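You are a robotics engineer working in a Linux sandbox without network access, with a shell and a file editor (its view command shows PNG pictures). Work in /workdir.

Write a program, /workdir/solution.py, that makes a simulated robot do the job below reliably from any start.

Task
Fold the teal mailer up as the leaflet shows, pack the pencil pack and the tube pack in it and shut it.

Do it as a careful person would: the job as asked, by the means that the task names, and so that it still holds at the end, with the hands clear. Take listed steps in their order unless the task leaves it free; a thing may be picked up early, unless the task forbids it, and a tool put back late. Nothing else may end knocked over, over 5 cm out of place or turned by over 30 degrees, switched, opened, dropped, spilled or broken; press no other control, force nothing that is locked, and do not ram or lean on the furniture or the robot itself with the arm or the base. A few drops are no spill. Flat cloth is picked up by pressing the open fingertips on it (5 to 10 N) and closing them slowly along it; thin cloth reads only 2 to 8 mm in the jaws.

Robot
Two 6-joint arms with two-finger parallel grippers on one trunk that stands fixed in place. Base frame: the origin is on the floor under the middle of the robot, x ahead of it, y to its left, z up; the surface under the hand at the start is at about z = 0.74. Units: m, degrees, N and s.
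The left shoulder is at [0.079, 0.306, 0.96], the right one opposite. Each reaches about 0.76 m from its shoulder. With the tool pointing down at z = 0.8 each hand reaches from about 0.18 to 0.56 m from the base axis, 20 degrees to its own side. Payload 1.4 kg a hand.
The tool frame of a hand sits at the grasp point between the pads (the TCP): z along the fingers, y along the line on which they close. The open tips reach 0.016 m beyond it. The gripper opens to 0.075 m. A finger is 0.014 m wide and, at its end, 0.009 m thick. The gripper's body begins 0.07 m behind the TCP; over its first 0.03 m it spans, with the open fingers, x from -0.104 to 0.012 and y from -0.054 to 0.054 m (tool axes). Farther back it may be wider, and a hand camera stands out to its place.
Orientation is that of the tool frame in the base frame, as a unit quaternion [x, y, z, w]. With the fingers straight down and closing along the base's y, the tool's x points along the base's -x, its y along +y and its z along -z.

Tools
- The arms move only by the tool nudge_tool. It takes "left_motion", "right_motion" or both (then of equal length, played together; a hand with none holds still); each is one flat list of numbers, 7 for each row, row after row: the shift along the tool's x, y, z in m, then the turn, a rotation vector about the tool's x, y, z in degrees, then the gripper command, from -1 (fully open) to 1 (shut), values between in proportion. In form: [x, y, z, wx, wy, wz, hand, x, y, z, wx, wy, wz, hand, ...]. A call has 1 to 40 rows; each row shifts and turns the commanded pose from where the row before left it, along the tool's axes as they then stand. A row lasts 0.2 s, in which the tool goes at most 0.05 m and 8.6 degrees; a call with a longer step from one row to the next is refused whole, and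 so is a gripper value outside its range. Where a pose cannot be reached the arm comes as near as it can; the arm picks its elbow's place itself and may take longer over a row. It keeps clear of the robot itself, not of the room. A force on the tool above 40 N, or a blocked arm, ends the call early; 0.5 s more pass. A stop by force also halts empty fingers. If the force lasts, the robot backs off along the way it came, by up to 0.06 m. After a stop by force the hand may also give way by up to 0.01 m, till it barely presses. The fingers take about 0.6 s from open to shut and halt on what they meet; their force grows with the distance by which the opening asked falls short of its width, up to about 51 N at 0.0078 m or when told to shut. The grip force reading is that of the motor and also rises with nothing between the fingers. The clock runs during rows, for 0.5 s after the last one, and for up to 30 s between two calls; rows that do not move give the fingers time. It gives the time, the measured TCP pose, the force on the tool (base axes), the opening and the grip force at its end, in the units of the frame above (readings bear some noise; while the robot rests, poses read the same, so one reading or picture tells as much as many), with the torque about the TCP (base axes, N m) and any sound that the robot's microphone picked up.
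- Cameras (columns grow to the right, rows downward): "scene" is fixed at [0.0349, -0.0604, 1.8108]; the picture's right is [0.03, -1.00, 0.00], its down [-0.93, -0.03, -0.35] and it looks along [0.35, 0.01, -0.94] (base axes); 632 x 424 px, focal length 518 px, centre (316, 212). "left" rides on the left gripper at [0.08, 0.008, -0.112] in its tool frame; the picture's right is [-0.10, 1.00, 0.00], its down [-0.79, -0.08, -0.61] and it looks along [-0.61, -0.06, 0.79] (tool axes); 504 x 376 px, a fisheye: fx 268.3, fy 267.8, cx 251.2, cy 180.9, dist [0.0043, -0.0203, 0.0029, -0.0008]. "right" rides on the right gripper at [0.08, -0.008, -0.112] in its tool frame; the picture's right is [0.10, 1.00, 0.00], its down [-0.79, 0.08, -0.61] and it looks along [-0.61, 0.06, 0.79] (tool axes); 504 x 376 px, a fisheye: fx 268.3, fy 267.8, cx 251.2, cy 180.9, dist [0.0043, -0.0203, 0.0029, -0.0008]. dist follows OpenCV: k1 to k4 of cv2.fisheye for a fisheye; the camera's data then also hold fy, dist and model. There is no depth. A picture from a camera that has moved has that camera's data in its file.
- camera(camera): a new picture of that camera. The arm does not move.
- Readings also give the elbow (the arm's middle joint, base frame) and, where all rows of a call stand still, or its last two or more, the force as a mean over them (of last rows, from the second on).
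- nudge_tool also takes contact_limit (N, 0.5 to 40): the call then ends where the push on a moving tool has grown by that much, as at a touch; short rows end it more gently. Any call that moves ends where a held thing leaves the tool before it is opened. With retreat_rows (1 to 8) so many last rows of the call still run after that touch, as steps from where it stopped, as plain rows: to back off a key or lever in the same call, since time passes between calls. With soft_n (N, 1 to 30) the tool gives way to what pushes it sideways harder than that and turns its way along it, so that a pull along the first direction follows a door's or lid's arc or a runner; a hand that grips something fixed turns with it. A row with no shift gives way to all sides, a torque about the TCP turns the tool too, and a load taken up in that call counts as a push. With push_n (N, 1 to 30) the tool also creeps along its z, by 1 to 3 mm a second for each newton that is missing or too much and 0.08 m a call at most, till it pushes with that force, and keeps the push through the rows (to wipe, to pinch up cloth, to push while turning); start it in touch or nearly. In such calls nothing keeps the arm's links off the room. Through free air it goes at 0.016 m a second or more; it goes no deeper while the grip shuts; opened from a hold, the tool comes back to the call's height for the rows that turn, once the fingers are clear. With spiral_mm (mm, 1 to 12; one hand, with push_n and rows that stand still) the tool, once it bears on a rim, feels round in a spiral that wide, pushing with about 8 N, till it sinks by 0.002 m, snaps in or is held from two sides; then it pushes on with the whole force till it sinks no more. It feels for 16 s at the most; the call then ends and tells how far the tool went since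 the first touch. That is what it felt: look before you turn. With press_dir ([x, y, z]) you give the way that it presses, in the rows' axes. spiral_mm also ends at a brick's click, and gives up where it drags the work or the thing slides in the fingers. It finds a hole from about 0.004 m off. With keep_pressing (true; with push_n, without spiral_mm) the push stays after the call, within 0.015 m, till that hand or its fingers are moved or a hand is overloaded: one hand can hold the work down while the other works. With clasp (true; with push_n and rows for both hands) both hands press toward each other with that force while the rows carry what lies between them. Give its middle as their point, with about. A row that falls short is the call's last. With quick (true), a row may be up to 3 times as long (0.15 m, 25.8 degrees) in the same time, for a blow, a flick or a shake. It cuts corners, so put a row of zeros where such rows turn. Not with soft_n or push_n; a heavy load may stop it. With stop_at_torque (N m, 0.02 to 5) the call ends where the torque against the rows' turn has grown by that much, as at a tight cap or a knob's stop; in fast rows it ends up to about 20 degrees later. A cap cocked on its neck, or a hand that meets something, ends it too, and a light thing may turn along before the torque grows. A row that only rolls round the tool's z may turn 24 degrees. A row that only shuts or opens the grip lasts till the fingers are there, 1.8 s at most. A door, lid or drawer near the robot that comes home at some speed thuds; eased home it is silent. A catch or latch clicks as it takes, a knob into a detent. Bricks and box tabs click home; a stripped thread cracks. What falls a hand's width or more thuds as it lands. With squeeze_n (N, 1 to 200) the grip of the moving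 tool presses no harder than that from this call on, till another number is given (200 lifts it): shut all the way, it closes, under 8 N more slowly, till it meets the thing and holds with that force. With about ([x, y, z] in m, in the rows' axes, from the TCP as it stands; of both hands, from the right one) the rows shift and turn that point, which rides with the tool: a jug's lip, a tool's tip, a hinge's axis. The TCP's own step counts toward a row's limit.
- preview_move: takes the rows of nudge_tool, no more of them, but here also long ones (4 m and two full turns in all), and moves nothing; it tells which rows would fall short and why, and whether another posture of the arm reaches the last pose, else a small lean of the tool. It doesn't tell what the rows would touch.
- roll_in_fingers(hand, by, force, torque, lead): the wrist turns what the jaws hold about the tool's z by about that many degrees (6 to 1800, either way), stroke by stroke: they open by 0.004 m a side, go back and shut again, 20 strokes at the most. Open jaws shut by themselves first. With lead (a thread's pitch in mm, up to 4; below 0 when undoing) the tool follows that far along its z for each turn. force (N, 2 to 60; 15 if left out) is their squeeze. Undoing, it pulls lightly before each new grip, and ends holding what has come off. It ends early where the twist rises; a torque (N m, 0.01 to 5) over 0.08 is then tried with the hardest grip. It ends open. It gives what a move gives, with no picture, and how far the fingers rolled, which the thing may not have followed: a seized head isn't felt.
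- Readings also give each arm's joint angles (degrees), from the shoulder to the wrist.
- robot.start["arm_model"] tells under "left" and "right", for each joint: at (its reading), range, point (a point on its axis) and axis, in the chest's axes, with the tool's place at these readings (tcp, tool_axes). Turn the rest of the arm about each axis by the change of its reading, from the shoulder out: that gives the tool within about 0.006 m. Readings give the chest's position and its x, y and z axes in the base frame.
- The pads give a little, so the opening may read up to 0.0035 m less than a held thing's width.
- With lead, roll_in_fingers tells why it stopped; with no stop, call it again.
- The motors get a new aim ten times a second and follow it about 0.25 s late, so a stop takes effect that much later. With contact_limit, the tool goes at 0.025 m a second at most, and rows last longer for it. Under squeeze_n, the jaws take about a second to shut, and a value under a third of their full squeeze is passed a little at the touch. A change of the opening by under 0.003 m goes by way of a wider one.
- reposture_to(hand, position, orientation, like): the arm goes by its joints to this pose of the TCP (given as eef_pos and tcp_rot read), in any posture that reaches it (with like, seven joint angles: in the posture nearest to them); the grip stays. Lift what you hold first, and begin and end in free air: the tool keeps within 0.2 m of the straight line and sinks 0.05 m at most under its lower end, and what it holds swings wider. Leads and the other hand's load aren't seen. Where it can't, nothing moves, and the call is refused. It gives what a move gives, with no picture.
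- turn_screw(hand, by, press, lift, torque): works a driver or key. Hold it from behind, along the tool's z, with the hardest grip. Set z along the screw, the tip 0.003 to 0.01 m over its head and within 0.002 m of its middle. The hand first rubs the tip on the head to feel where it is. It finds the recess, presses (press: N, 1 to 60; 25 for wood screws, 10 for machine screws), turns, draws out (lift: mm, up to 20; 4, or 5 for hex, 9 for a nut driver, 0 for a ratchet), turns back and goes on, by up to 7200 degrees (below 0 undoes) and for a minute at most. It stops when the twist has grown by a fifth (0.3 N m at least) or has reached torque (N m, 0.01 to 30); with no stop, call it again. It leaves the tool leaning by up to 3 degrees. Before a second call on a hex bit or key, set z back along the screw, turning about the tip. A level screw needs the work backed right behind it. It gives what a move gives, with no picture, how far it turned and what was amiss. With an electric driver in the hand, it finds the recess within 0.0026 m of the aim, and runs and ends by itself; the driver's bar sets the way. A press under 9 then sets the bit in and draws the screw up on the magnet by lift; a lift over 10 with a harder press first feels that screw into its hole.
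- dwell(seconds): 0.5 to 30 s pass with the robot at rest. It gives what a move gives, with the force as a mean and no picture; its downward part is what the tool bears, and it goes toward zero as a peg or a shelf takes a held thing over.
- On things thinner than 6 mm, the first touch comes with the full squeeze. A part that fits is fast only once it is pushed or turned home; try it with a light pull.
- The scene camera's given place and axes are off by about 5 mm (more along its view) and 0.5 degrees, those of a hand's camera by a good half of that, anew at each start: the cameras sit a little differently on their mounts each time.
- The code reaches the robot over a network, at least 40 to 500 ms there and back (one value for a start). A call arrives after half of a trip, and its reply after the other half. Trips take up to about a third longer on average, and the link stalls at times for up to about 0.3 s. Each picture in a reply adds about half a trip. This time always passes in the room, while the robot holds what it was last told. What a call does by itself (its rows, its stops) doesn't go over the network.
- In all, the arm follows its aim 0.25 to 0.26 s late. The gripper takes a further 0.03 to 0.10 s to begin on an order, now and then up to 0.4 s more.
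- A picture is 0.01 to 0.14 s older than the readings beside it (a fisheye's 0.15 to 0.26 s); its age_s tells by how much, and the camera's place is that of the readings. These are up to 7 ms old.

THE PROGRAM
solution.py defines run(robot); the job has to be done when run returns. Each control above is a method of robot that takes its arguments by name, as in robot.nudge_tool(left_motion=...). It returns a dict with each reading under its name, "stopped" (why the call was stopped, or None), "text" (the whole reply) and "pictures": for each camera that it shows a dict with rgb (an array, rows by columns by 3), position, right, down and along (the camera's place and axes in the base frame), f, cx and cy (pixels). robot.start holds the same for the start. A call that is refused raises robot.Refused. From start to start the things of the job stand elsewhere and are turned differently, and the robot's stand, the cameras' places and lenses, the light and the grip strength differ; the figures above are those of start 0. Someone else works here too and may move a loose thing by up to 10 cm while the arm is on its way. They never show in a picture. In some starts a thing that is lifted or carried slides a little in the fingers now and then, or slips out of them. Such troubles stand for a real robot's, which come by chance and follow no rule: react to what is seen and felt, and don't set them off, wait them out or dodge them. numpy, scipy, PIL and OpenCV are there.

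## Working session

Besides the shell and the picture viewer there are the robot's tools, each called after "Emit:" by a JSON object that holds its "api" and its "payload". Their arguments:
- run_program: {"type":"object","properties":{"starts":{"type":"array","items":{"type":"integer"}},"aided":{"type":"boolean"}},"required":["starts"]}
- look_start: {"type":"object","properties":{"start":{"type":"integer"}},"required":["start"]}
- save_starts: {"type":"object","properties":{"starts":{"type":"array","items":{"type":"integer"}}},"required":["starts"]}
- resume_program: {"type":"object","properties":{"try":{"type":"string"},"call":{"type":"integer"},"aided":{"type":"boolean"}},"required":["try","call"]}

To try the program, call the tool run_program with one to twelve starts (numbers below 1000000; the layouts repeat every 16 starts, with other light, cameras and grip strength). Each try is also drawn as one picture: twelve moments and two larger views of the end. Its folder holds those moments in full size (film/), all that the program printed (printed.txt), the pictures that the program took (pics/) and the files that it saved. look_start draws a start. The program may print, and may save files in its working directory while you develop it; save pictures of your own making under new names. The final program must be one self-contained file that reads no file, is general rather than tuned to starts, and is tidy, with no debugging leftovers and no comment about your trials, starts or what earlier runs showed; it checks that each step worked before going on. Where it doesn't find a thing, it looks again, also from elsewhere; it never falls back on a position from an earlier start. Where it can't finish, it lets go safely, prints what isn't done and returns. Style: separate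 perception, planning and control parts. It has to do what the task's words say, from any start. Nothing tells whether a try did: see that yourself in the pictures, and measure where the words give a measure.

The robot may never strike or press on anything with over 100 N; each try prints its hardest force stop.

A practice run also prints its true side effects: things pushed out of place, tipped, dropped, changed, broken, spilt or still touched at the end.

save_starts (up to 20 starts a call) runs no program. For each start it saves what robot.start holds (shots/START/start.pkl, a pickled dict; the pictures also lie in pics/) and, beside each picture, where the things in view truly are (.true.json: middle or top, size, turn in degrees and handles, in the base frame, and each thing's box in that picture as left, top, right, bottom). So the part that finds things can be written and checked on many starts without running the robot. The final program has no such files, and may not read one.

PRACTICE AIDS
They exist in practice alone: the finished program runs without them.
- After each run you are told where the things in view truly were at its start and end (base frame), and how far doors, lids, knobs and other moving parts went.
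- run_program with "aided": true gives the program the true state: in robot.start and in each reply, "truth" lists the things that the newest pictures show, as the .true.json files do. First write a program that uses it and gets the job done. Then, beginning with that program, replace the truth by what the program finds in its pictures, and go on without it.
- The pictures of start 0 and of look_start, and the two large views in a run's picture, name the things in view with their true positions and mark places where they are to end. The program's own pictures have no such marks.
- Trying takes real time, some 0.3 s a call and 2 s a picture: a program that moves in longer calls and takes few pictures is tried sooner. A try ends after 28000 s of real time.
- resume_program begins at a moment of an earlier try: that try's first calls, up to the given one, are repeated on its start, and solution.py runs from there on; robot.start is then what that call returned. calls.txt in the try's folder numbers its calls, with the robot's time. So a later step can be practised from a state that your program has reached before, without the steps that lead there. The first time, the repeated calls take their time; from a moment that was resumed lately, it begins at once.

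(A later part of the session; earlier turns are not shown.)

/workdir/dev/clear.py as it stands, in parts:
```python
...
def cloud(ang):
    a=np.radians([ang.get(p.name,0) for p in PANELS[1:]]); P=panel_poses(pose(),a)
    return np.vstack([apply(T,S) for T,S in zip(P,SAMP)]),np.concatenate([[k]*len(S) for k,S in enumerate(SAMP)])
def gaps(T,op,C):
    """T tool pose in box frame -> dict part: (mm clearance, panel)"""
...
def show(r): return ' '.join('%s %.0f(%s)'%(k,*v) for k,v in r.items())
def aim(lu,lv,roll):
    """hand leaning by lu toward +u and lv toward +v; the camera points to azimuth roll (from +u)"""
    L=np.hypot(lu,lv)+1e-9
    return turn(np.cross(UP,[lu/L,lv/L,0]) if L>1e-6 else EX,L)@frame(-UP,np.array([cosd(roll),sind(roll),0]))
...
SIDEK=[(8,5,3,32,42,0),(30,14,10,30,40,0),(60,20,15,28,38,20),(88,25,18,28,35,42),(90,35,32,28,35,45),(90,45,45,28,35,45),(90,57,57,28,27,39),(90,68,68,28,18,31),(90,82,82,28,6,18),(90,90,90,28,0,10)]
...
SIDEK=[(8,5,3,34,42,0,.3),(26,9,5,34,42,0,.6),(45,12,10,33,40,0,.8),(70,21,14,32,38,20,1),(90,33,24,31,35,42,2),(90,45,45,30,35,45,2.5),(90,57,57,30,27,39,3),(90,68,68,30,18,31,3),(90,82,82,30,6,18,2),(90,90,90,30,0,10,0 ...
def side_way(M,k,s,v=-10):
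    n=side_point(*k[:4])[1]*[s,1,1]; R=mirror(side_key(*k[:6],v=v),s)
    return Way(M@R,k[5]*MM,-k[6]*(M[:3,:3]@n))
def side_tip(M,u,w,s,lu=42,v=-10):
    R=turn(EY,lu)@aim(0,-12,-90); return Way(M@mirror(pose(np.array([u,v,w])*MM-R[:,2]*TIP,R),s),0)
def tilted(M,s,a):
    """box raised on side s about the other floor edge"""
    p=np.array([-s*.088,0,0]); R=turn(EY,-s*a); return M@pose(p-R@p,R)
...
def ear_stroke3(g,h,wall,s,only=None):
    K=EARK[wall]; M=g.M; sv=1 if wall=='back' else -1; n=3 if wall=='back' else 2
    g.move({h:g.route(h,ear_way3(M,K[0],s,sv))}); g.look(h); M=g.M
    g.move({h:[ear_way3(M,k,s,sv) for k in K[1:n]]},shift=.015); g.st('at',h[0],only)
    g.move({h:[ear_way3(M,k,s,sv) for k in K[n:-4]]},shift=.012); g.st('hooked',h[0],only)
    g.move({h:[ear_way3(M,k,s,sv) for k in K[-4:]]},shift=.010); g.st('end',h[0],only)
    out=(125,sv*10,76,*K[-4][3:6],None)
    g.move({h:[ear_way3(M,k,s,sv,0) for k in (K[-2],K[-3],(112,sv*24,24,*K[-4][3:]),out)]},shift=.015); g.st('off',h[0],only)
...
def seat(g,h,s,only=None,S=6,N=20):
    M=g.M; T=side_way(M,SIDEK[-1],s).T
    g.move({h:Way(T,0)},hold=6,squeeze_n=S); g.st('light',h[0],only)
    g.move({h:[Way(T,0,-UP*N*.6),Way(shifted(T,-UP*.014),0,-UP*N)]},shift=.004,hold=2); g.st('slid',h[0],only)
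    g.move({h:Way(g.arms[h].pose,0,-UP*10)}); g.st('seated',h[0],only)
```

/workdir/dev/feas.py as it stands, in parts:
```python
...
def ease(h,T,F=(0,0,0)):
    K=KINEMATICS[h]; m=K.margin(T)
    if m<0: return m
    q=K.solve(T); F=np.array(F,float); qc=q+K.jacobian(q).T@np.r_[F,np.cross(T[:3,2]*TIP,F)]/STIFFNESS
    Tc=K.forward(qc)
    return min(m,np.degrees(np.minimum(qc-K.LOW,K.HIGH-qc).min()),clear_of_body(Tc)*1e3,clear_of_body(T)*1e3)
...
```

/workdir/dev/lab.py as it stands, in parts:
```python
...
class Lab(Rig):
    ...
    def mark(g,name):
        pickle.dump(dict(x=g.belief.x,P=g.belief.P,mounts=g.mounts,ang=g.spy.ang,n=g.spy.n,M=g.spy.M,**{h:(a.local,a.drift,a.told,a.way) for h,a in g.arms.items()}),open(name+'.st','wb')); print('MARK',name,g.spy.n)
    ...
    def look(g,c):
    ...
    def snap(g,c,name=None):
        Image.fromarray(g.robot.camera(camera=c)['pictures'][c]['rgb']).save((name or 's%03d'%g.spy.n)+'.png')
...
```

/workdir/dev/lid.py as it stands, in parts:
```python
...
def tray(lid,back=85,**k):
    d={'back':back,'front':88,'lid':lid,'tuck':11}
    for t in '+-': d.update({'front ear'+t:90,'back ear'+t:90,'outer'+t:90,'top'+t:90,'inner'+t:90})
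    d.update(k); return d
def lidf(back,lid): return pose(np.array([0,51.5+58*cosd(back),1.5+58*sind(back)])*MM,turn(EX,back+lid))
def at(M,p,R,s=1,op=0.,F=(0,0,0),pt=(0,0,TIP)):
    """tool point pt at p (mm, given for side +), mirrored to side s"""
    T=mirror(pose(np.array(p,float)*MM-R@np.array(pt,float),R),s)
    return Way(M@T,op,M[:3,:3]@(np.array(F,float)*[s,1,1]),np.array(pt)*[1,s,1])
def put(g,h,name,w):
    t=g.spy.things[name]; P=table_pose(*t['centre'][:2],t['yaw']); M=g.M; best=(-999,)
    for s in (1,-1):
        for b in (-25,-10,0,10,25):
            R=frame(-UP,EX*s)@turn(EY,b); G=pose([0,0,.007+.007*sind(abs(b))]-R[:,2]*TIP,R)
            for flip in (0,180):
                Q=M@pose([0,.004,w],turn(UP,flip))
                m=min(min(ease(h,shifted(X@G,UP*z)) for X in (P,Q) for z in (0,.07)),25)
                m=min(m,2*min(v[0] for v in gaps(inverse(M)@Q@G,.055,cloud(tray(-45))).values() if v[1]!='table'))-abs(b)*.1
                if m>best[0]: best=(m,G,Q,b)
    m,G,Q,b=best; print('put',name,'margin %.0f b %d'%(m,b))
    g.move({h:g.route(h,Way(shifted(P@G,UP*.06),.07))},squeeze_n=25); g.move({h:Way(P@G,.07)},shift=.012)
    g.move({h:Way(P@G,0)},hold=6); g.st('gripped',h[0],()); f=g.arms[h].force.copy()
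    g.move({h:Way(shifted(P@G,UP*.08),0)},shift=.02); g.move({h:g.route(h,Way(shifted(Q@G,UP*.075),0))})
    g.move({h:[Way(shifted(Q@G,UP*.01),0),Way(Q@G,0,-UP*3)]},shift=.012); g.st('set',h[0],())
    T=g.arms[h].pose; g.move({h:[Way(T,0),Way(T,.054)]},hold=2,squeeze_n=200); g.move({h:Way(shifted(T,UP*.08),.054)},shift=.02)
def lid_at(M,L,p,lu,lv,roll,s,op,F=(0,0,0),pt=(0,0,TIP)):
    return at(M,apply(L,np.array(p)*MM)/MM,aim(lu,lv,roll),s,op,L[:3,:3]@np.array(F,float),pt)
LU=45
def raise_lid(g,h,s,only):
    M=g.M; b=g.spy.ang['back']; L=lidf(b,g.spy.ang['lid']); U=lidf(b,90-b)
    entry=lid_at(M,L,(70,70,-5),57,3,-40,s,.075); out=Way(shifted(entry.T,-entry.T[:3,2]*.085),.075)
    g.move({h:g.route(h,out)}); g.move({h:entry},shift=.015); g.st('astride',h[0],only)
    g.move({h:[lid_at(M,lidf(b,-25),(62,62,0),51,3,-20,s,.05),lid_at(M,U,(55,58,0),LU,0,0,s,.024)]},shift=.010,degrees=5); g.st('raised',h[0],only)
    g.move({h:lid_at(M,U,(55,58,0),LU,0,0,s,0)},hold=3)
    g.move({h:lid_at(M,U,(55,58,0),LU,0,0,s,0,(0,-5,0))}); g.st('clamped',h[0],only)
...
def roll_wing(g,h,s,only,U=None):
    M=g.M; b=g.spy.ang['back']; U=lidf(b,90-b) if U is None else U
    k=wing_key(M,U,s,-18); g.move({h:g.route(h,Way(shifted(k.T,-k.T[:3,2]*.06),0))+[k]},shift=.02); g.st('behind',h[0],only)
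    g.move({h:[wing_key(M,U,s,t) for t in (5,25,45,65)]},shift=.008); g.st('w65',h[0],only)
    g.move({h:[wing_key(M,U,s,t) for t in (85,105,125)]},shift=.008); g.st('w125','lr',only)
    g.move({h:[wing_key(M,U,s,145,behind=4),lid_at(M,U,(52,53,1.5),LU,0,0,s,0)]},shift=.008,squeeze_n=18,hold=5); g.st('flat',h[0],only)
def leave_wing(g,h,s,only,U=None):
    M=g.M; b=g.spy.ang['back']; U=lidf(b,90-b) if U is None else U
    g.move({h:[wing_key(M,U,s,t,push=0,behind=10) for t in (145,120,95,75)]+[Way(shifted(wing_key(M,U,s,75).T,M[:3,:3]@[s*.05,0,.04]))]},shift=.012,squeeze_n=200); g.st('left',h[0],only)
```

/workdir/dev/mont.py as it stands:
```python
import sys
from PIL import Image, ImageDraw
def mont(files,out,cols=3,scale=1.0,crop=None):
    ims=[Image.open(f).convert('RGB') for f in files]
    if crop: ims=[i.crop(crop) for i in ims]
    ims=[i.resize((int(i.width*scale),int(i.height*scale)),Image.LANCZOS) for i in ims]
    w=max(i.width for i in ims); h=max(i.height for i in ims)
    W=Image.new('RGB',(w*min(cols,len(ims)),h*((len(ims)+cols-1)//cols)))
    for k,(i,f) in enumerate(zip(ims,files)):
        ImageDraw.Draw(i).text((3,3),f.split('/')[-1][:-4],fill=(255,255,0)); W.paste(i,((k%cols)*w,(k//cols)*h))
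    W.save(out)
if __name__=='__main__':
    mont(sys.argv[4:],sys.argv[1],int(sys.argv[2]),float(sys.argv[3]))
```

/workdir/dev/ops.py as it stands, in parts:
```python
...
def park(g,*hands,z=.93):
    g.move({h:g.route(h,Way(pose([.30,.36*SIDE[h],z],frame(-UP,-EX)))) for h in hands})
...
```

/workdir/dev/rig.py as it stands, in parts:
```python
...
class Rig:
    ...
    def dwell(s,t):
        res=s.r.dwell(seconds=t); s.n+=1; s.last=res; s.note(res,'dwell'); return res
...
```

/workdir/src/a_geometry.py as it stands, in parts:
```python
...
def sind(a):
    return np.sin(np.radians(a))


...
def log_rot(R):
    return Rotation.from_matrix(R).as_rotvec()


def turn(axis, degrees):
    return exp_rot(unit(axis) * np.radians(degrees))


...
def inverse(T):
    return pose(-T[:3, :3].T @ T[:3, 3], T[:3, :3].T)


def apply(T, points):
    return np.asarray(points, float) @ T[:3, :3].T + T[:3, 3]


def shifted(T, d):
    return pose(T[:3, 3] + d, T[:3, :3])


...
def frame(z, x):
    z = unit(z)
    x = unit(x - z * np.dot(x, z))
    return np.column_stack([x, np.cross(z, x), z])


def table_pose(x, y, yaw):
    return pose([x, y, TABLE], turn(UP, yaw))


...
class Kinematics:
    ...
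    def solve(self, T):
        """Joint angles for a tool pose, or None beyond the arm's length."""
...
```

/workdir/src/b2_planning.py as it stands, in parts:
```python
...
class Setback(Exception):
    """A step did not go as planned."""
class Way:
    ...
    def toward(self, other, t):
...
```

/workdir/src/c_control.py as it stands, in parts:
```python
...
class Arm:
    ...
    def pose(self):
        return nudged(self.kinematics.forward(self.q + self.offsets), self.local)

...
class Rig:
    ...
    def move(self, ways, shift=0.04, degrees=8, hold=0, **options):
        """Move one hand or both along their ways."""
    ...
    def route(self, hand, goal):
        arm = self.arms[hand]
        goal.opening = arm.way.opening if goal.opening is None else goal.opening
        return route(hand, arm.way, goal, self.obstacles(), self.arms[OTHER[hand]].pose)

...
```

View /workdir/runs/061_start11/film.png

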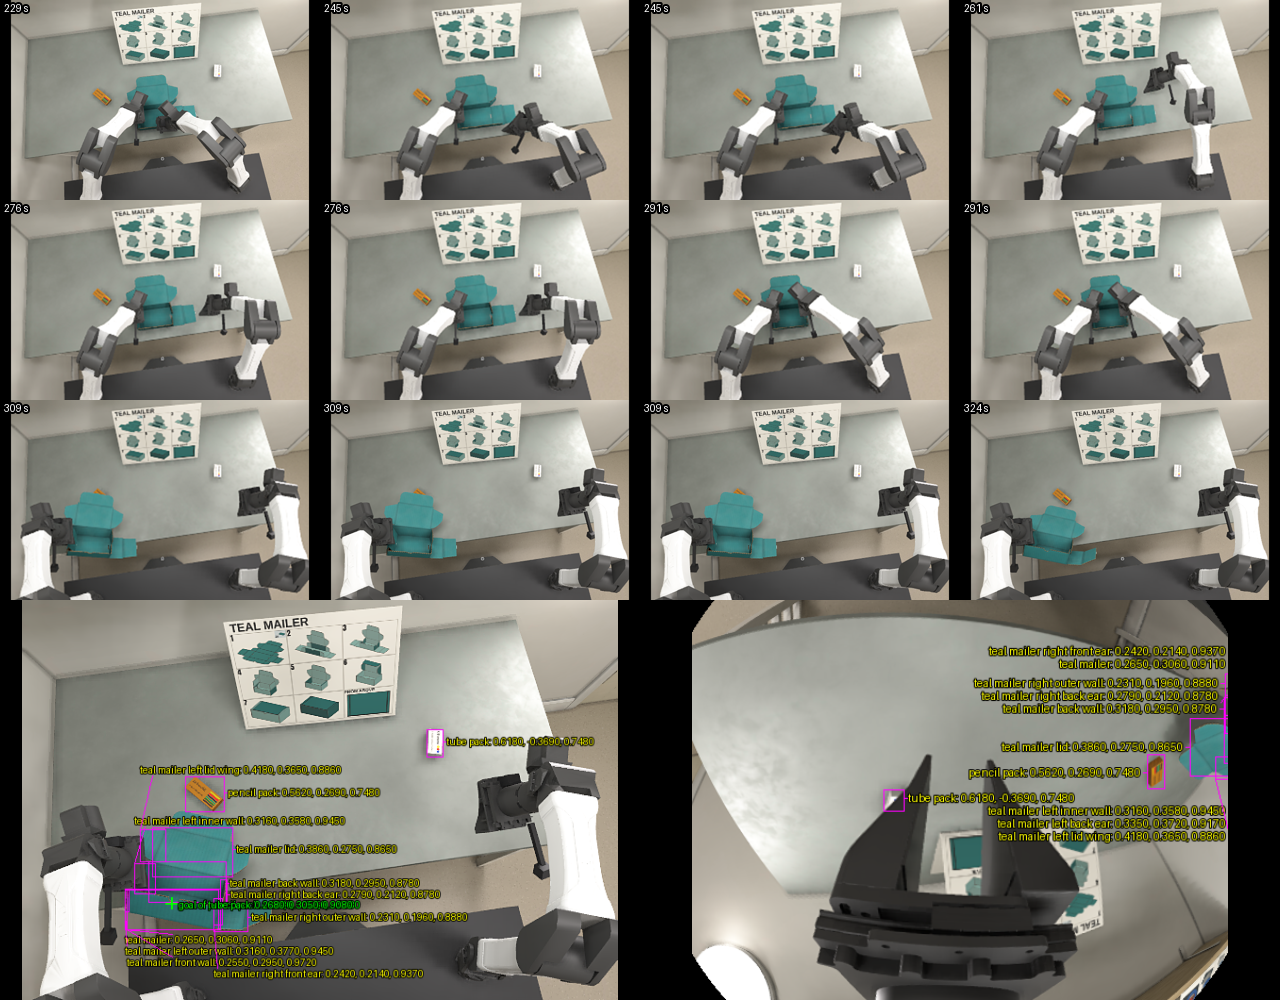

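```bash
cd /workdir; cut -c1-150 runs/061_start11/calls.txt | tail -45 | cut -c1-60 | paste - - -; cut -c1-60 runs/060_start11/calls.txt | tail -40 | paste - - -
```

```text
103 224.8 s nudge_tool	104 226.7 s nudge_tool	105 228.6 s nudge_tool
106 230.5 s nudge_tool	107 232.7 s nudge_tool	108 235.2 s nudge_tool
109 236.5 s nudge_tool	110 238.6 s nudge_tool	111 240.1 s nudge_tool
112 245.4 s nudge_tool	113 245.5 s camera	114 248.4 s nudge_tool
115 249.7 s nudge_tool	116 252.4 s nudge_tool	117 255.1 s nudge_tool
118 260.9 s nudge_tool	119 261.0 s camera	120 263.9 s nudge_tool
121 266.0 s nudge_tool	122 268.7 s nudge_tool	123 271.4 s nudge_tool
124 273.4 s nudge_tool	125 273.6 s camera	126 276.4 s nudge_tool
127 278.2 s nudge_tool	128 279.8 s nudge_tool	129 281.7 s nudge_tool
130 285.9 s nudge_tool	131 289.3 s nudge_tool	132 291.2 s nudge_tool
133 293.0 s nudge_tool	134 295.0 s nudge_tool	135 298.3 s nudge_tool
136 299.9 s nudge_tool	137 301.2 s nudge_tool	138 303.3 s nudge_tool
139 305.3 s nudge_tool	140 308.9 s nudge_tool	141 309.0 s camera
142 312.9 s nudge_tool	143 315.2 s nudge_tool	144 317.7 s nudge_tool
145 319.0 s nudge_tool	146 322.1 s nudge_tool	147 324.3 s nudge_tool
102 221.8 s nudge_tool	103 224.8 s nudge_tool	104 226.7 s nudge_tool
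105 228.6 s nudge_tool	106 230.5 s nudge_tool	107 232.7 s nudge_tool
108 235.2 s nudge_tool	109 236.5 s nudge_tool	110 238.6 s nudge_tool
111 240.1 s nudge_tool	112 245.4 s nudge_tool	113 245.6 s camera
114 248.5 s nudge_tool	115 249.8 s nudge_tool	116 252.5 s nudge_tool
117 255.2 s nudge_tool	118 261.0 s nudge_tool	119 261.2 s camera
120 264.1 s nudge_tool	121 266.1 s nudge_tool	122 268.8 s nudge_tool
123 271.5 s nudge_tool	124 273.5 s nudge_tool	125 273.7 s camera
126 276.5 s nudge_tool	127 278.4 s nudge_tool	128 280.0 s nudge_tool
129 282.1 s nudge_tool	130 286.2 s nudge_tool	131 289.7 s nudge_tool
132 291.8 s nudge_tool	133 293.7 s nudge_tool	134 295.7 s nudge_tool
135 299.0 s nudge_tool	136 301.5 s nudge_tool	137 302.8 s nudge_tool
138 304.9 s nudge_tool	139 306.9 s nudge_tool	140 310.6 s nudge_tool
141 310.8 s camera		
```

```bash
cd /workdir; ls runs/061_start11/film runs/060_start11/film runs/061_start11/pics | tr '\n' ' '; python dev/mont.py tmp/m.png 2 1.0 runs/061_start11/film/04_*.png runs/061_start11/film/06_*.png $(ls runs/060_start11/film/*.png | sed -n '8,9p')
```

```text
runs/060_start11/film: 00_229s.png 01_246s.png 02_246s.png 03_261s.png 04_277s.png 05_277s.png 06_292s.png 07_292s.png 08_311s.png 09_311s.png 10_311s.png 11_311s.png  runs/061_start11/film: 00_229s.png 01_245s.png 02_245s.png 03_261s.png 04_276s.png 05_276s.png 06_291s.png 07_291s.png 08_309s.png 09_309s.png 10_309s.png 11_324s.png  runs/061_start11/pics: 187_scene.json 187_scene.png 
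```

View /workdir/tmp/m.png

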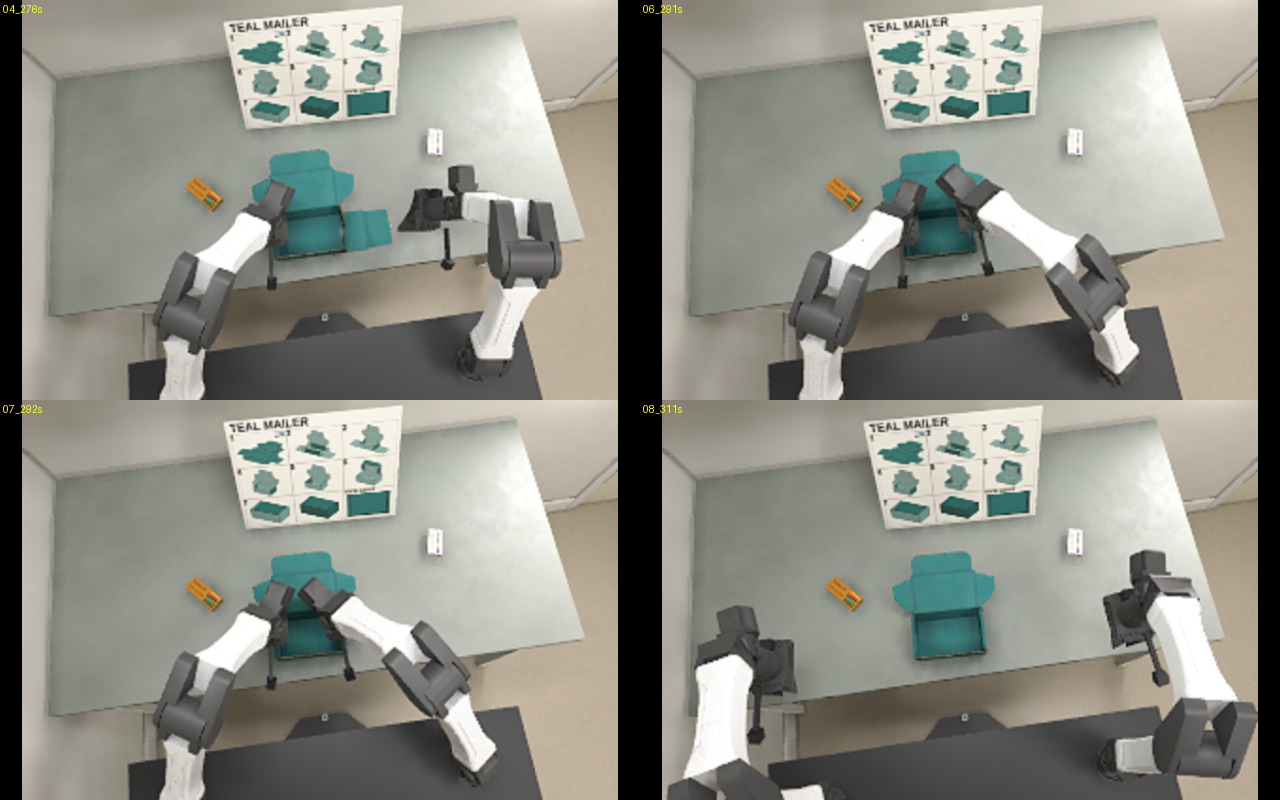

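```bash
cd /workdir; cat >> dev/lid.py <<'EOF'
def need(g,ok,what):
    if not ok: raise Setback(what)
def roll_side(g,h,s,only=None):
    o=OTHER[h]; M=g.M
    g.move({h:g.route(h,side_tip(M,240,60,s))}); g.look(h); M=g.M; held=inverse(M)@g.arms[o].way.T
    g.move({h:side_tip(M,228,14,s)},shift=.015)
    g.move({o:[Way(M@held,0),Way(tilted(M,s,9)@held,0)]},degrees=3); g.st('tilt','lr',only); g.snap(h); need(g,g.spy.tilt>5,'no tilt')
    g.move({h:[side_tip(M,196,15,s),side_tip(M,190,22,s)]},shift=.012)
    g.move({o:[Way(M@held,0),Way(M@held,0,-UP*10)]},degrees=3); g.st('down',h[0],only)
    finish_side(g,h,s,only)
def finish_side(g,h,s,only=None):
    M=g.M
    g.move({h:[side_way(M,k,s) for k in SIDEK[1:6]]},shift=.012,degrees=4); g.st('over',h[0],only)
    g.move({h:[side_way(M,k,s) for k in SIDEK[6:-2]]},shift=.012,degrees=4); g.st('side',h[0],only)
    g.move({h:Way(side_way(M,SIDEK[-2],s).T,0)},shift=.012,degrees=4,squeeze_n=22,hold=5); g.st('shut',h[0],only)
    T=side_way(M,SIDEK[-1],s).T
    g.move({h:Way(T,0,-UP*3)},degrees=3,hold=3,squeeze_n=6); g.st('upright',h[0],only)
    g.move({h:[Way(T,0,-UP*12),Way(shifted(T,-UP*.014),0,-UP*20)]},shift=.004,hold=2); g.st('slid',h[0],only)
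    g.move({h:Way(g.arms[h].pose,0,-UP*10)})
def packs_and_wings(g):
    only=('lid','wing','back','tuck')
    put(g,'right','tube pack',.003); park(g,'right'); put(g,'left','pencil pack',.020); g.mark('packed')
    M=g.M; R=aim(35,-12,0); g.move({'left':[at(M,(25,-5,95),R,-1),at(M,(25,-5,45),R,-1),at(M,(25,-5,41),R,-1,F=(0,0,-10))]},shift=.015); g.st('hold','l',only)
    raise_lid(g,'right',1,only); g.mark('raised')
    g.move({'left':[at(M,(25,-5,41),R,-1),at(M,(35,-5,110),R,-1)]},shift=.02)
    roll_wing(g,'left',-1,only); g.mark('wing1')
    M=g.M; b=g.spy.ang['back']; U=lidf(b,90-b)
    g.move({'right':[lid_at(M,U,(55,58,0),LU,0,0,1,.024)]*3+[lid_at(M,U,(135,110,0),LU,0,0,1,.024)]},shift=.02); g.st('unclamped','lr',only)
    roll_wing(g,'right',1,only); leave_wing(g,'right',1,only); g.mark('wing2'); g.snap('scene')
EOF
cat > solution.py <<'EOF'
import sys; sys.path.insert(0,'/workdir/dev')
from lid import *
def job(g):
    t=pickle.load(open('/workdir/runs/060_start11/log.pkl','rb'))['log'][-1]['things']
    for k,v in t.items(): g.spy.things.setdefault(k,v)
    g.robot.dwell(seconds=.5)
    s=1; h,o='right','left'; M=g.M
    seat(g,o,-1,('top-','inner-','back'))
    T=g.arms[h].pose; g.move({h:[Way(T,0),Way(T,.03)]},hold=2); g.move({h:Way(shifted(T,-T[:3,2]*.08))},shift=.02)
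    for wall in ('front','back'): ear_stroke3(g,h,wall,s,('ear+','back','top-'))
    g.mark('ears')
    roll_side(g,h,s,('outer+','top','inner+')); g.mark('side'); need(g,g.spy.ang['top+']>72,'top')
    g.move({k:[Way(g.arms[k].pose,0),Way(g.arms[k].pose,.028)] for k in HANDS},hold=2,squeeze_n=200); g.st('open','lr')
    g.move({k:Way(shifted(g.arms[k].pose,UP*.08)) for k in HANDS},shift=.015); park(g,'left','right'); g.mark('tray')
    packs_and_wings(g)
def run(robot): lab(robot,job,'/workdir/runs/058_start11/side.st')
EOF
python - <<'EOF'
import sys; sys.path.insert(0,'/workdir/dev')
from lid import *
M=table_pose(.406,.007,-92)
for h,P,w in (('right',table_pose(.618,-.369,166),.003),('left',table_pose(.562,.269,-137),.02)):
  for s in (1,-1):
    for b in (-25,-10,0,10,25):
        R=frame(-UP,EX*s)@turn(EY,b); G=pose([0,0,.007+.007*sind(abs(b))]-R[:,2]*TIP,R)
        m=min(ease(h,shifted(P@G,UP*z)) for z in (0,.07))
        if m>0:
          for flip in (0,180):
            Q=M@pose([0,.004,w],turn(UP,flip)); print(h,s,b,flip,round(m),round(min(ease(h,shifted(Q@G,UP*z)) for z in (0,.07))),show(gaps(inverse(M)@Q@G,.055,cloud(tray(-45)))))
EOF
```

```text
right 1 -25 0 30 49 tip 6(floor) finger 1(lid) body 14(lid) cam 32(wing+)
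right 1 -25 180 30 -21 tip 7(floor) finger 1(lid) body 13(lid) cam 32(wing-)
left 1 -25 0 44 -16 tip 12(back) finger 6(lid) body 21(lid) cam 39(wing+)
left 1 -25 180 44 44 tip 12(back) finger 6(lid) body 22(lid) cam 39(wing-)
left 1 -10 0 21 -9 tip 12(back) finger 7(lid) body 25(lid) cam 47(wing+)
left 1 -10 180 21 29 tip 12(back) finger 7(lid) body 25(lid) cam 47(wing-)
```

```bash
cd /workdir; sed -i 's/Q=M@pose(\[0,.004,w\]/Q=M@pose([0,.002,w]/; s/gaps(inverse(M)@Q@G,.055,/gaps(inverse(M)@Q@G,.047,/; s/Way(T,0),Way(T,.054)\]},hold=2,squeeze_n=200); g.move({h:Way(shifted(T,UP\*.08),.054)}/Way(T,0),Way(T,.047)]},hold=2,squeeze_n=200); g.move({h:Way(shifted(T,UP*.08),.047)}/' dev/lid.py; grep -c "047" dev/lid.py
```

```text
2
```

Emit:
{"api": "resume_program", "payload": {"try": "058_start11", "call": 106, "aided": true}}

```text
start 11: the program ran to its end; ended at 399 s after 70 calls; force stops 0; side effects: mailer flap is still touched; picture: runs/062_start11/film.png
truly, at the start (base frame, m): teal mailer middle [0.42, -0.096, 0.741], turned -115.0 degrees; pencil pack middle [0.562, 0.269, 0.748], turned -137.0 degrees; teal mailer inside top [0.424, -0.098, 0.743], turned -115.0 degrees; tube pack middle [0.618, -0.369, 0.748], turned 166.0 degrees; teal mailer right inner wall middle [0.343, -0.26, 0.741], turned to -0.0 degrees (shut 90.0, open 0.0); teal mailer right wall top middle [0.356, -0.232, 0.741], turned to -0.0 degrees (shut 90.0, open 0.0); teal mailer right outer wall middle [0.37, -0.202, 0.741], turned to -0.0 degrees (shut 90.0, open 0.0); teal mailer right back ear middle [0.446, -0.227, 0.741], turned to 0.0 degrees (shut 90.0, open 0.0); teal mailer right front ear middle [0.303, -0.159, 0.741], turned to -0.0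 degrees (shut 90.0, open 0.0); teal mailer right lid wing middle [0.523, -0.253, 0.741], turned to 0.0 degrees (shut 90.0, open 0.0)
truly, at the end (base frame, m): teal mailer middle [0.326, 0.055, 0.741], turned -104.0 degrees; pencil pack middle [0.324, 0.067, 0.768], turned 81.0 degrees; teal mailer inside top [0.33, 0.054, 0.743], turned -104.0 degrees; tube pack middle [0.329, 0.038, 0.751], turned -95.0 degrees; teal mailer left lid wing middle [0.41, 0.135, 0.848], turned to 1.4 degrees (shut 90.0, open 0.0); teal mailer lid middle [0.387, 0.039, 0.848], turned to -16.2 degrees (shut 90.0, open 0.0); teal mailer tuck flap middle [0.399, 0.036, 0.921], turned to 15.1 degrees (shut 90.0, open 0.0); teal mailer right lid wing middle [0.361, -0.055, 0.849], turned to 7.0 degrees (shut 90.0, open 0.0); teal mailer back wall middle [0.375, 0.042, 0.771], turned to 91.3 degrees (shut 90.0, open 0.0); teal mailer left wall top middle [0.347, 0.137, 0.8], turned to 74.6 degrees (shut 90.0, open 0.0); teal mailer left inner wall middle [0.346, 0.134, 0.773], turned to 104.5 degrees (shut 90.0, open 0.0); teal mailer left outer wall middle [0.347, 0.141, 0.771], turned to 89.7 degrees (shut 90.0, open 0.0); teal mailer left front ear middle [0.314, 0.145, 0.772], turned to 89.5 degrees (shut 90.0, open 0.0); teal mailer right wall top middle [0.305, -0.028, 0.8], turned to 74.2 degrees (shut 90.0, open 0.0); teal mailer right back ear middle [0.333, -0.035, 0.769], turned to 89.5 degrees (shut 90.0, open 0.0); teal mailer right outer wall middle [0.304, -0.031, 0.771], turned to 89.7 degrees (shut 90.0, open 0.0)
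truly, parts that move: teal mailer right inner wall turns from 90 (shut) to 0 (open) degrees: -0 at the start, -0 to 110.9 on the way, 104.9 at the end; teal mailer right wall top turns from 90 (shut) to 0 (open) degrees: -0 at the start, -0 to 88.4 on the way, 74.2 at the end; teal mailer right outer wall turns from 90 (shut) to 0 (open) degrees: -0 at the start, -0 to 90.4 on the way, 89.7 at the end; teal mailer right back ear turns from 90 (shut) to 0 (open) degrees: 0 at the start, -42.1 to 160.3 on the way, 89.5 at the end; teal mailer right front ear turns from 90 (shut) to 0 (open) degrees: -0 at the start, -0.2 to 171.6 on the way, 89.4 at the end; teal mailer right lid wing turns from 90 (shut) to 0 (open) degrees: 0 at the start, 0 to 19.7 on the way, 7 at the end; teal mailer left outer wall turns from 90 (shut) to 0 (open) degrees: 89.2 at the start, 89.2 to 90.4 on the way, 89.7 at the end; teal mailer left inner wall turns from 90 (shut) to 0 (open) degrees: 103.3 at the start, 103.3 to 112.5 on the way, 104.5 at the end
 2] F[0 0 0] w28 g0
MARK tray 140
put tube pack margin 9 b -25
143 gripped t313 [405 5 -92]  |R[365 226 7] e[-1 0 -3] F[1 1 2] w37 g24
146 set t322 [405 5 -92]  |R[2 -4 10] e[2 -6 -3] F[-0 -2 7] w37 g24
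put pencil pack margin 20 b -10
152 gripped t337 [405 5 -92]  |L[-268 147 6] e[1 -1 -3] F[-0 1 1] w38 g24
155 set t346 [405 5 -92]  |L[-1 -3 26] e[-1 -5 -2] F[1 0 10] w38 g24
MARK packed 157
158 hold t352 [404 -4 -91] back=83 back ear+=89 back ear-=90* lid=-46 tuck=11* wing+=1* wing-=0 |L[-41 -11 33] e[-7 -8 -8] F[-0 0 12] w0 g40
160 astride t358 [404 -4 -91] back=83 back ear+=89 back ear-=90* lid=-46 tuck=11 wing+=1 wing-=0 |R[68 117 97] e[-2 -0 -1] F[1 2 1] w75 g0
161 raised t360 [409 0 -87] back=91 back ear+=90 back ear-=90* lid=-22 tuck=11 wing+=1 wing-=0 |R[79 73 124] e[16 24 7] F[6 3 3] w25 g2
163 clamped t363 [422 11 -81] back=91 back ear+=90 back ear-=90* lid=2 tuck=2 wing+=12 wing-=0 |R[81 43 129] e[5 15 12] F[4 2 5] w2 g51
MARK raised 163
166 behind t375 [422 12 -81] back=91* back ear+=90 back ear-=90* lid=3 tuck=2 wing+=11 wing-=0 |L[-113 69 112] e[2 -1 -1] F[-0 -1 1] w0 g39
167 w65 t378 [412 8 -75] back=91* back ear+=90 back ear-=90* lid=2 tuck=1 wing+=16 wing-=8 |L[-98 68 114] e[-3 5 1] F[-3 3 0] w30 g0
168 w125 t379 [411 1 -72] back=91* back ear+=90 back ear-=90* lid=2 tuck=-1 wing+=20 wing-=9 |L[-73 77 117] e[-9 15 4] F[-11 -3 1] w37 g1 |R[83 42 128] e[9 13 11] F[6 1 8] w2 g51
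169 flat t382 [421 4 -79]tilt1 back=91* back ear+=90 back ear-=90* lid=2 tuck=-6 wing+=13 wing-=11 |L[-79 62 116] e[-21 9 4] F[-10 -2 5] w6 g0
MARK wing1 169
170 unclamped t384 [407 -16 -77] back=91 back ear+=90 back ear-=90* lid=-9 tuck=9 wing+=7 wing-=2 |L[-81 76 116] e[-9 3 3] F[-2 -2 1] w0 g0 |R[120 64 169] e[-0 0 -1] F[-1 -3 -1] w24 g0
171 behind t387 [406 -17 -77] back=91 back ear+=90 back ear-=90* lid=-9 tuck=9 wing+=7 wing-=2 |R[112 72 109] e[-2 -0 -3] F[0 0 0] w0 g40
172 w65 t390 [378 -14 -89] back=91 back ear+=90 back ear-=90* lid=-7 tuck=9 wing+=7 wing-=1 |R[82 84 112] e[-7 -6 -0] F[0 2 0] w30 g0
173 w125 t392 [364 13 -86] back=91 back ear+=90 back ear-=90* lid=-11 tuck=9 wing+=7 wing-=1 |L[-59 102 115] e[-8 1 2] F[-1 -3 0] w0 g0 |R[75 98 116] e[-13 9 4] F[1 -1 -0] w37 g0
174 flat t394 [365 18 -84] back=91 back ear+=90 back ear-=90* lid=-13 tuck=9 wing+=7 wing-=1 |R[83 93 111] e[-1 -0 -2] F[-0 -4 0] w4 g0
175 left t398 [326 55 -104] back=91 back ear+=90 back ear-=90* lid=-16 tuck=15 wing+=7 wing-=1 |R[146 134 151] e[-0 -0 -2] F[-1 2 -1] w35 g0
MARK wing2 175
```

```bash
cd /workdir; grep -v "^   look\|MARK" runs/062_start11/printed.txt | sed -n '1,3p;11,22p' | cut -c1-200; python dev/mont.py tmp/m.png 3 0.75 $(ls runs/062_start11/film/*.png | sed -n '7,12p')
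```

```text
108 light t234 [407 3 -92] back=81 back ear+=-42 back ear-=90 inner-=112 top-=67 |L[-78 -11 19] e[7 -1 0] F[3 -1 2] w9 g20
109 slid t236 [407 3 -92] back=81 back ear+=-42 back ear-=90 inner-=108 top-=72 |L[-80 -15 13] e[5 -5 8] F[3 -0 27] w9 g19
110 seated t238 [407 3 -92] back=82 back ear+=-42 back ear-=90 inner-=106 top-=74 |L[-76 -12 17] e[3 3 4] F[1 1 10] w9 g19
124 off t272 [408 5 -91] back=82* back ear+=83 back ear-=90 front ear+=88 top-=75 |R[126 10 76] e[-0 1 -0] F[-0 0 -1] w0 g39
128 tilt t278 [406 6 -92]tilt10 inner+=0 outer+=0 top+=1 top-=75 |L[-79 -10 19] e[-1 4 5] F[1 2 1] w9 g18 |R[228 -5 13] e[-1 -1 -1] F[1 -0 2] w0 g39
131 down t282 [406 5 -92]tilt2 inner+=7 outer+=14 top+=8 top-=75 |R[191 -6 20] e[1 -1 -2] F[1 2 -2] w0 g40
132 over t286 [406 5 -92]tilt1 inner+=14 outer+=90 top+=83 top-=75 |R[75 -9 49] e[4 1 -0] F[3 -0 4] w50 g0
133 side t289 [405 5 -92] inner+=74 outer+=90 top+=88 top-=75 |R[82 -9 26] e[1 0 0] F[1 -2 2] w33 g0
134 shut t291 [405 5 -92] inner+=111 outer+=90 top+=69 top-=75 |R[85 -6 25] e[-3 3 5] F[0 0 4] w12 g15
135 upright t293 [405 5 -92] inner+=108 outer+=90 top+=73 top-=76 |R[83 -7 20] e[-2 2 1] F[-2 -0 2] w9 g27
136 slid t296 [405 5 -92] inner+=107 outer+=90 top+=73 top-=76 |R[86 -11 13] e[1 -2 9] F[1 -1 28] w9 g28
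138 open t299 [405 5 -92] back=83 back ear+=89 back ear-=90* front=87 front ear+=89 front ear-=89 inner+=106 inner-=104 lid=-46* outer+=90 outer-=90 top+=73 top-=75 tuck=11* |L[-77 -10 19] e[0 1 3] F[
put tube pack margin 9 b -25
143 gripped t313 [405 5 -92]  |R[365 226 7] e[-1 0 -3] F[1 1 2] w37 g24
146 set t322 [405 5 -92]  |R[2 -4 10] e[2 -6 -3] F[-0 -2 7] w37 g24
```

View /workdir/tmp/m.png

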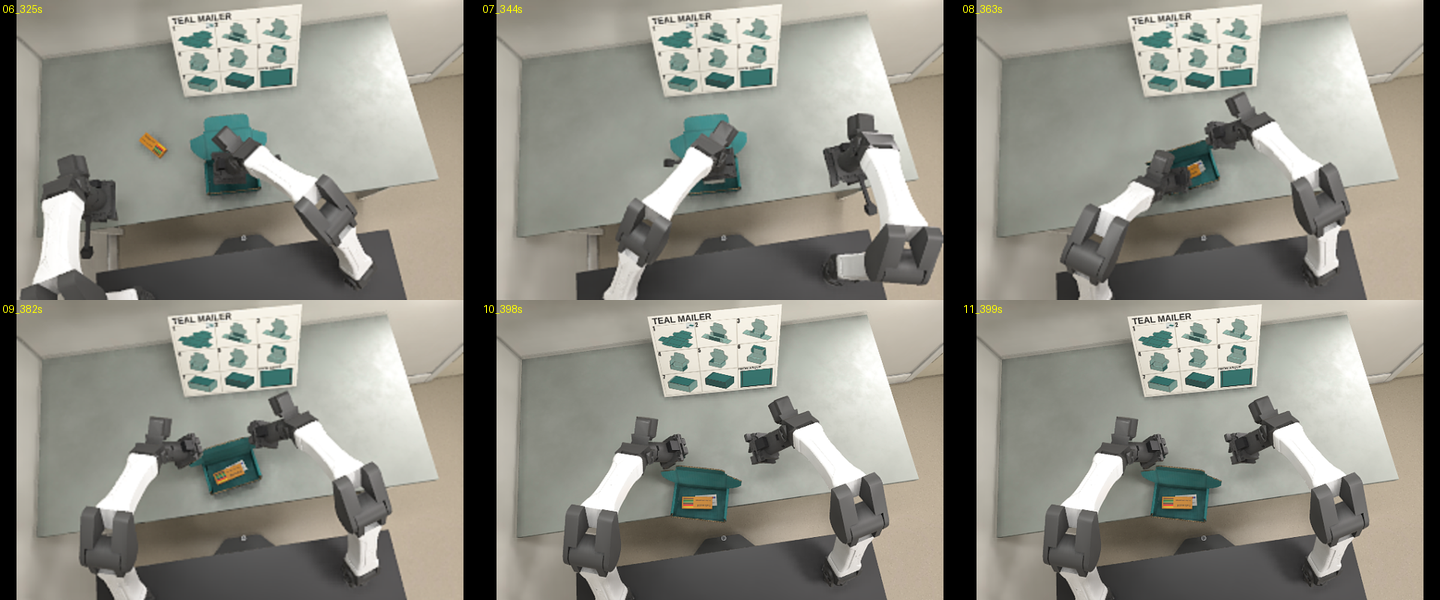

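```bash
cd /workdir; cat > tmp/t.py <<'EOF'
import sys; sys.path.insert(0,'/workdir/dev')
from lid import *
d=pickle.load(open('runs/062_start11/log.pkl','rb')); F=d['flex']
for i,(h,told,read,wr,dr,f) in list(enumerate(F))[-38:]:
    if h=='right' and i<len(F)-18: print(i,h,f0(read[:3,3]*1e3),'dp',f0((read[:3,3]-told[:3,3])*1e3),'drot',np.degrees(log_rot(read[:3,:3]@told[:3,:3].T)).round(1),'wr',wr.round(2), np.degrees(KINEMATICS[h].solve(read)).round())
M=table_pose(.404,-.004,-91); b=83; U=lidf(b,90-b); L=lidf(b,-46)
W=[lid_at(M,L,(70,70,-5),57,3,-40,1,.075),lid_at(M,lidf(b,-25),(62,62,0),51,3,-20,1,.05),lid_at(M,U,(55,58,0),LU,0,0,1,.024)]
for A,B in zip(W,W[1:]):
    for t in (0,.25,.5,.75,1):
        w=A.toward(B,t); T=inverse(M)@w.T
        print(f0(apply(T,[0,0,TIP])*1e3),'op%.0f'%(w.opening*1e3),[(l,round(min(v[0] for v in gaps(T,w.opening,cloud(tray(l,87))).values()))) for l in range(-50,11,10)])
EOF
python tmp/t.py
```

```text
91 right [299 -358 928] dp [3 2 -3] drot [ 0.3 -0.3  0.8] wr [ 0.8   0.1   0.3   0.01 -0.01  0.02] [-13.   5. 111.  64.  88. -10.]
93 right [299 -358 928] dp [3 2 -3] drot [ 0.3 -0.3  0.8] wr [ 0.9  -0.1   0.1   0.01 -0.04  0.  ] [-13.   5. 111.  64.  88. -10.]
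95 right [522 -164 896] dp [-0 -2 3] drot [-0.5 -0.4 -0.3] wr [-1.9   0.5   0.1   0.02  0.02  0.01] [  1.  59.  47.  75.  31. -45.]
97 right [519 -93 850] dp [2 0 8] drot [ 0.7 -1.3 -0.1] wr [ 2.   -0.6   0.9   0.    0.04  0.06] [  9.  58.  61.  49.  32. -30.]
99 right [482 -90 876] dp [22 -16 1] drot [-1.  -2.5 -3.2] wr [ 3.   -5.4   3.2   0.34  0.01 -0.14] [ 17.  33.  91.  34.  49. -60.]
101 right [475 -77 883] dp [14 -3 8] drot [ 0.6 -2.7 -1.4] wr [ 2.1  -2.6   1.5   0.49  0.08  0.06] [ 18.  32.  91.  34.  47. -60.]
103 right [474 -78 881] dp [24 7 28] drot [ 3.9 -5.8 -0.4] wr [ 2.9  -3.5   5.3   0.66  0.08  0.02] [ 18.  33.  91.  34.  48. -60.]
105 right [474 -78 881] dp [23 6 28] drot [ 4.  -5.7 -0.4] wr [ 1.7  -2.4   7.4   0.26  0.05  0.06] [ 18.  32.  92.  34.  48. -60.]
107 right [474 -78 881] dp [23 6 28] drot [ 4.  -5.7 -0.4] wr [ 2.   -2.    6.9   0.2  -0.03  0.02] [ 18.  32.  92.  34.  48. -60.]
109 right [474 -78 881] dp [23 6 28] drot [ 4.  -5.7 -0.4] wr [ 1.2  -1.1   6.8   0.22  0.03  0.03] [ 18.  32.  92.  34.  48. -60.]
[70 117 97] op75 [(-50, 18), (-40, 11), (-30, -6), (-20, -8), (-10, -2), (0, 8), (10, 19)]
[68 111 101] op69 [(-50, 14), (-40, 14), (-30, 1), (-20, -8), (-10, -6), (0, 5), (10, 15)]
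[66 104 104] op62 [(-50, 3), (-40, 17), (-30, 9), (-20, -10), (-10, -9), (0, 0), (10, 10)]
[64 98 108] op56 [(-50, -4), (-40, 7), (-30, 12), (-20, -3), (-10, -8), (0, -4), (10, 6)]
[62 91 112] op50 [(-50, -5), (-40, -7), (-30, 11), (-20, 5), (-10, -10), (0, -6), (10, 4)]
[62 91 112] op50 [(-50, -5), (-40, -7), (-30, 11), (-20, 5), (-10, -10), (0, -6), (10, 4)]
[60 83 113] op44 [(-50, 0), (-40, -6), (-30, -4), (-20, 12), (-10, -5), (0, -9), (10, 0)]
[58 75 114] op37 [(-50, 6), (-40, 1), (-30, -7), (-20, 1), (-10, 4), (0, -11), (10, -6)]
[57 67 116] op31 [(-50, 13), (-40, 5), (-30, 1), (-20, -9), (-10, 6), (0, -8), (10, -10)]
[55 59 117] op24 [(-50, 19), (-40, 14), (-30, 7), (-20, -1), (-10, -10), (0, 5), (10, -10)]
```

```bash
cd /workdir
cat > tmp/lid1.py <<'EOF'
import sys; sys.path.insert(0,'/workdir/dev')
from lid import *
import itertools
M=table_pose(.40,0,-90)
Cs=[cloud(tray(l,83)) for l in (-52,-40)]; L=lidf(83,-46); res=[]
for lu,lv,roll in itertools.product((45,55,62,70),(-10,0,10),(0,-15,-30,-45)):
    R=aim(lu,lv,roll)
    if ease('right',M@pose(apply(L,[.045,.07,0])-R[:,2]*TIP,R))<10: continue
    best=None
    for u,a,n in itertools.product((35,42,50,58),(45,60,75),(-12,-5,3)):
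        T=pose(apply(L,np.array([u,a,n])*MM)-R[:,2]*TIP,R)
        f=inverse(L)@T; tips=apply(f,[[0,.0375,TIP],[0,-.0375,TIP]]); rear=tips[tips[:,2].argmin()]
        if rear[2]>0 or tips[:,2].max()<0 or rear[0]>.061 or rear[1]>.085: continue
        gp=min(v[0] for C in Cs for v in gaps(T,.075,C).values())
        if best is None or gp>best[0]: best=(gp,lu,lv,roll,u,a,n,ease('right',M@T),f0(rear*1e3),show(gaps(T,.075,Cs[0])))
    if best: res.append(best)
for r in sorted(res,reverse=True)[:8]: print('gap %.0f lu %d lv %d roll %d u %d a %d n %d ease %.0f rear tip %s %s'%r)
EOF
python tmp/lid1.py
```

```text
gap 12 lu 70 lv 10 roll -45 u 50 a 75 n 3 ease 17 rear tip [57 77 -34] tip 16(wing+) finger 12(wing+) body 16(wing+) cam 45(wing+)
gap 12 lu 62 lv 10 roll -45 u 35 a 75 n -5 ease 11 rear tip [45 78 -41] tip 18(lid) finger 13(wing+) body 15(wing+) cam 36(wing+)
gap 10 lu 70 lv 0 roll -45 u 50 a 75 n -5 ease 20 rear tip [59 81 -41] tip 19(wing+) finger 15(wing+) body 15(wing+) cam 44(wing+)
gap 10 lu 55 lv 10 roll -30 u 50 a 60 n -12 ease 21 rear tip [58 72 -46] tip 17(lid) finger 11(tuck) body 15(wing+) cam 44(wing+)
gap 10 lu 55 lv 0 roll -45 u 35 a 75 n -12 ease 36 rear tip [50 83 -45] tip 15(lid) finger 11(wing+) body 16(wing+) cam 37(wing+)
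gap 9 lu 62 lv 0 roll -45 u 42 a 75 n -5 ease 29 rear tip [54 82 -40] tip 14(wing+) finger 10(wing+) body 13(wing+) cam 41(wing+)
gap 7 lu 45 lv 0 roll -45 u 42 a 75 n -12 ease 29 rear tip [61 85 -43] tip 11(wing+) finger 9(wing+) body 26(wing+) cam 51(wing+)
gap 7 lu 70 lv 10 roll -30 u 50 a 60 n -5 ease 17 rear tip [53 71 -41] tip 17(lid) finger 9(tuck) body 10(wing+) cam 30(table)
```

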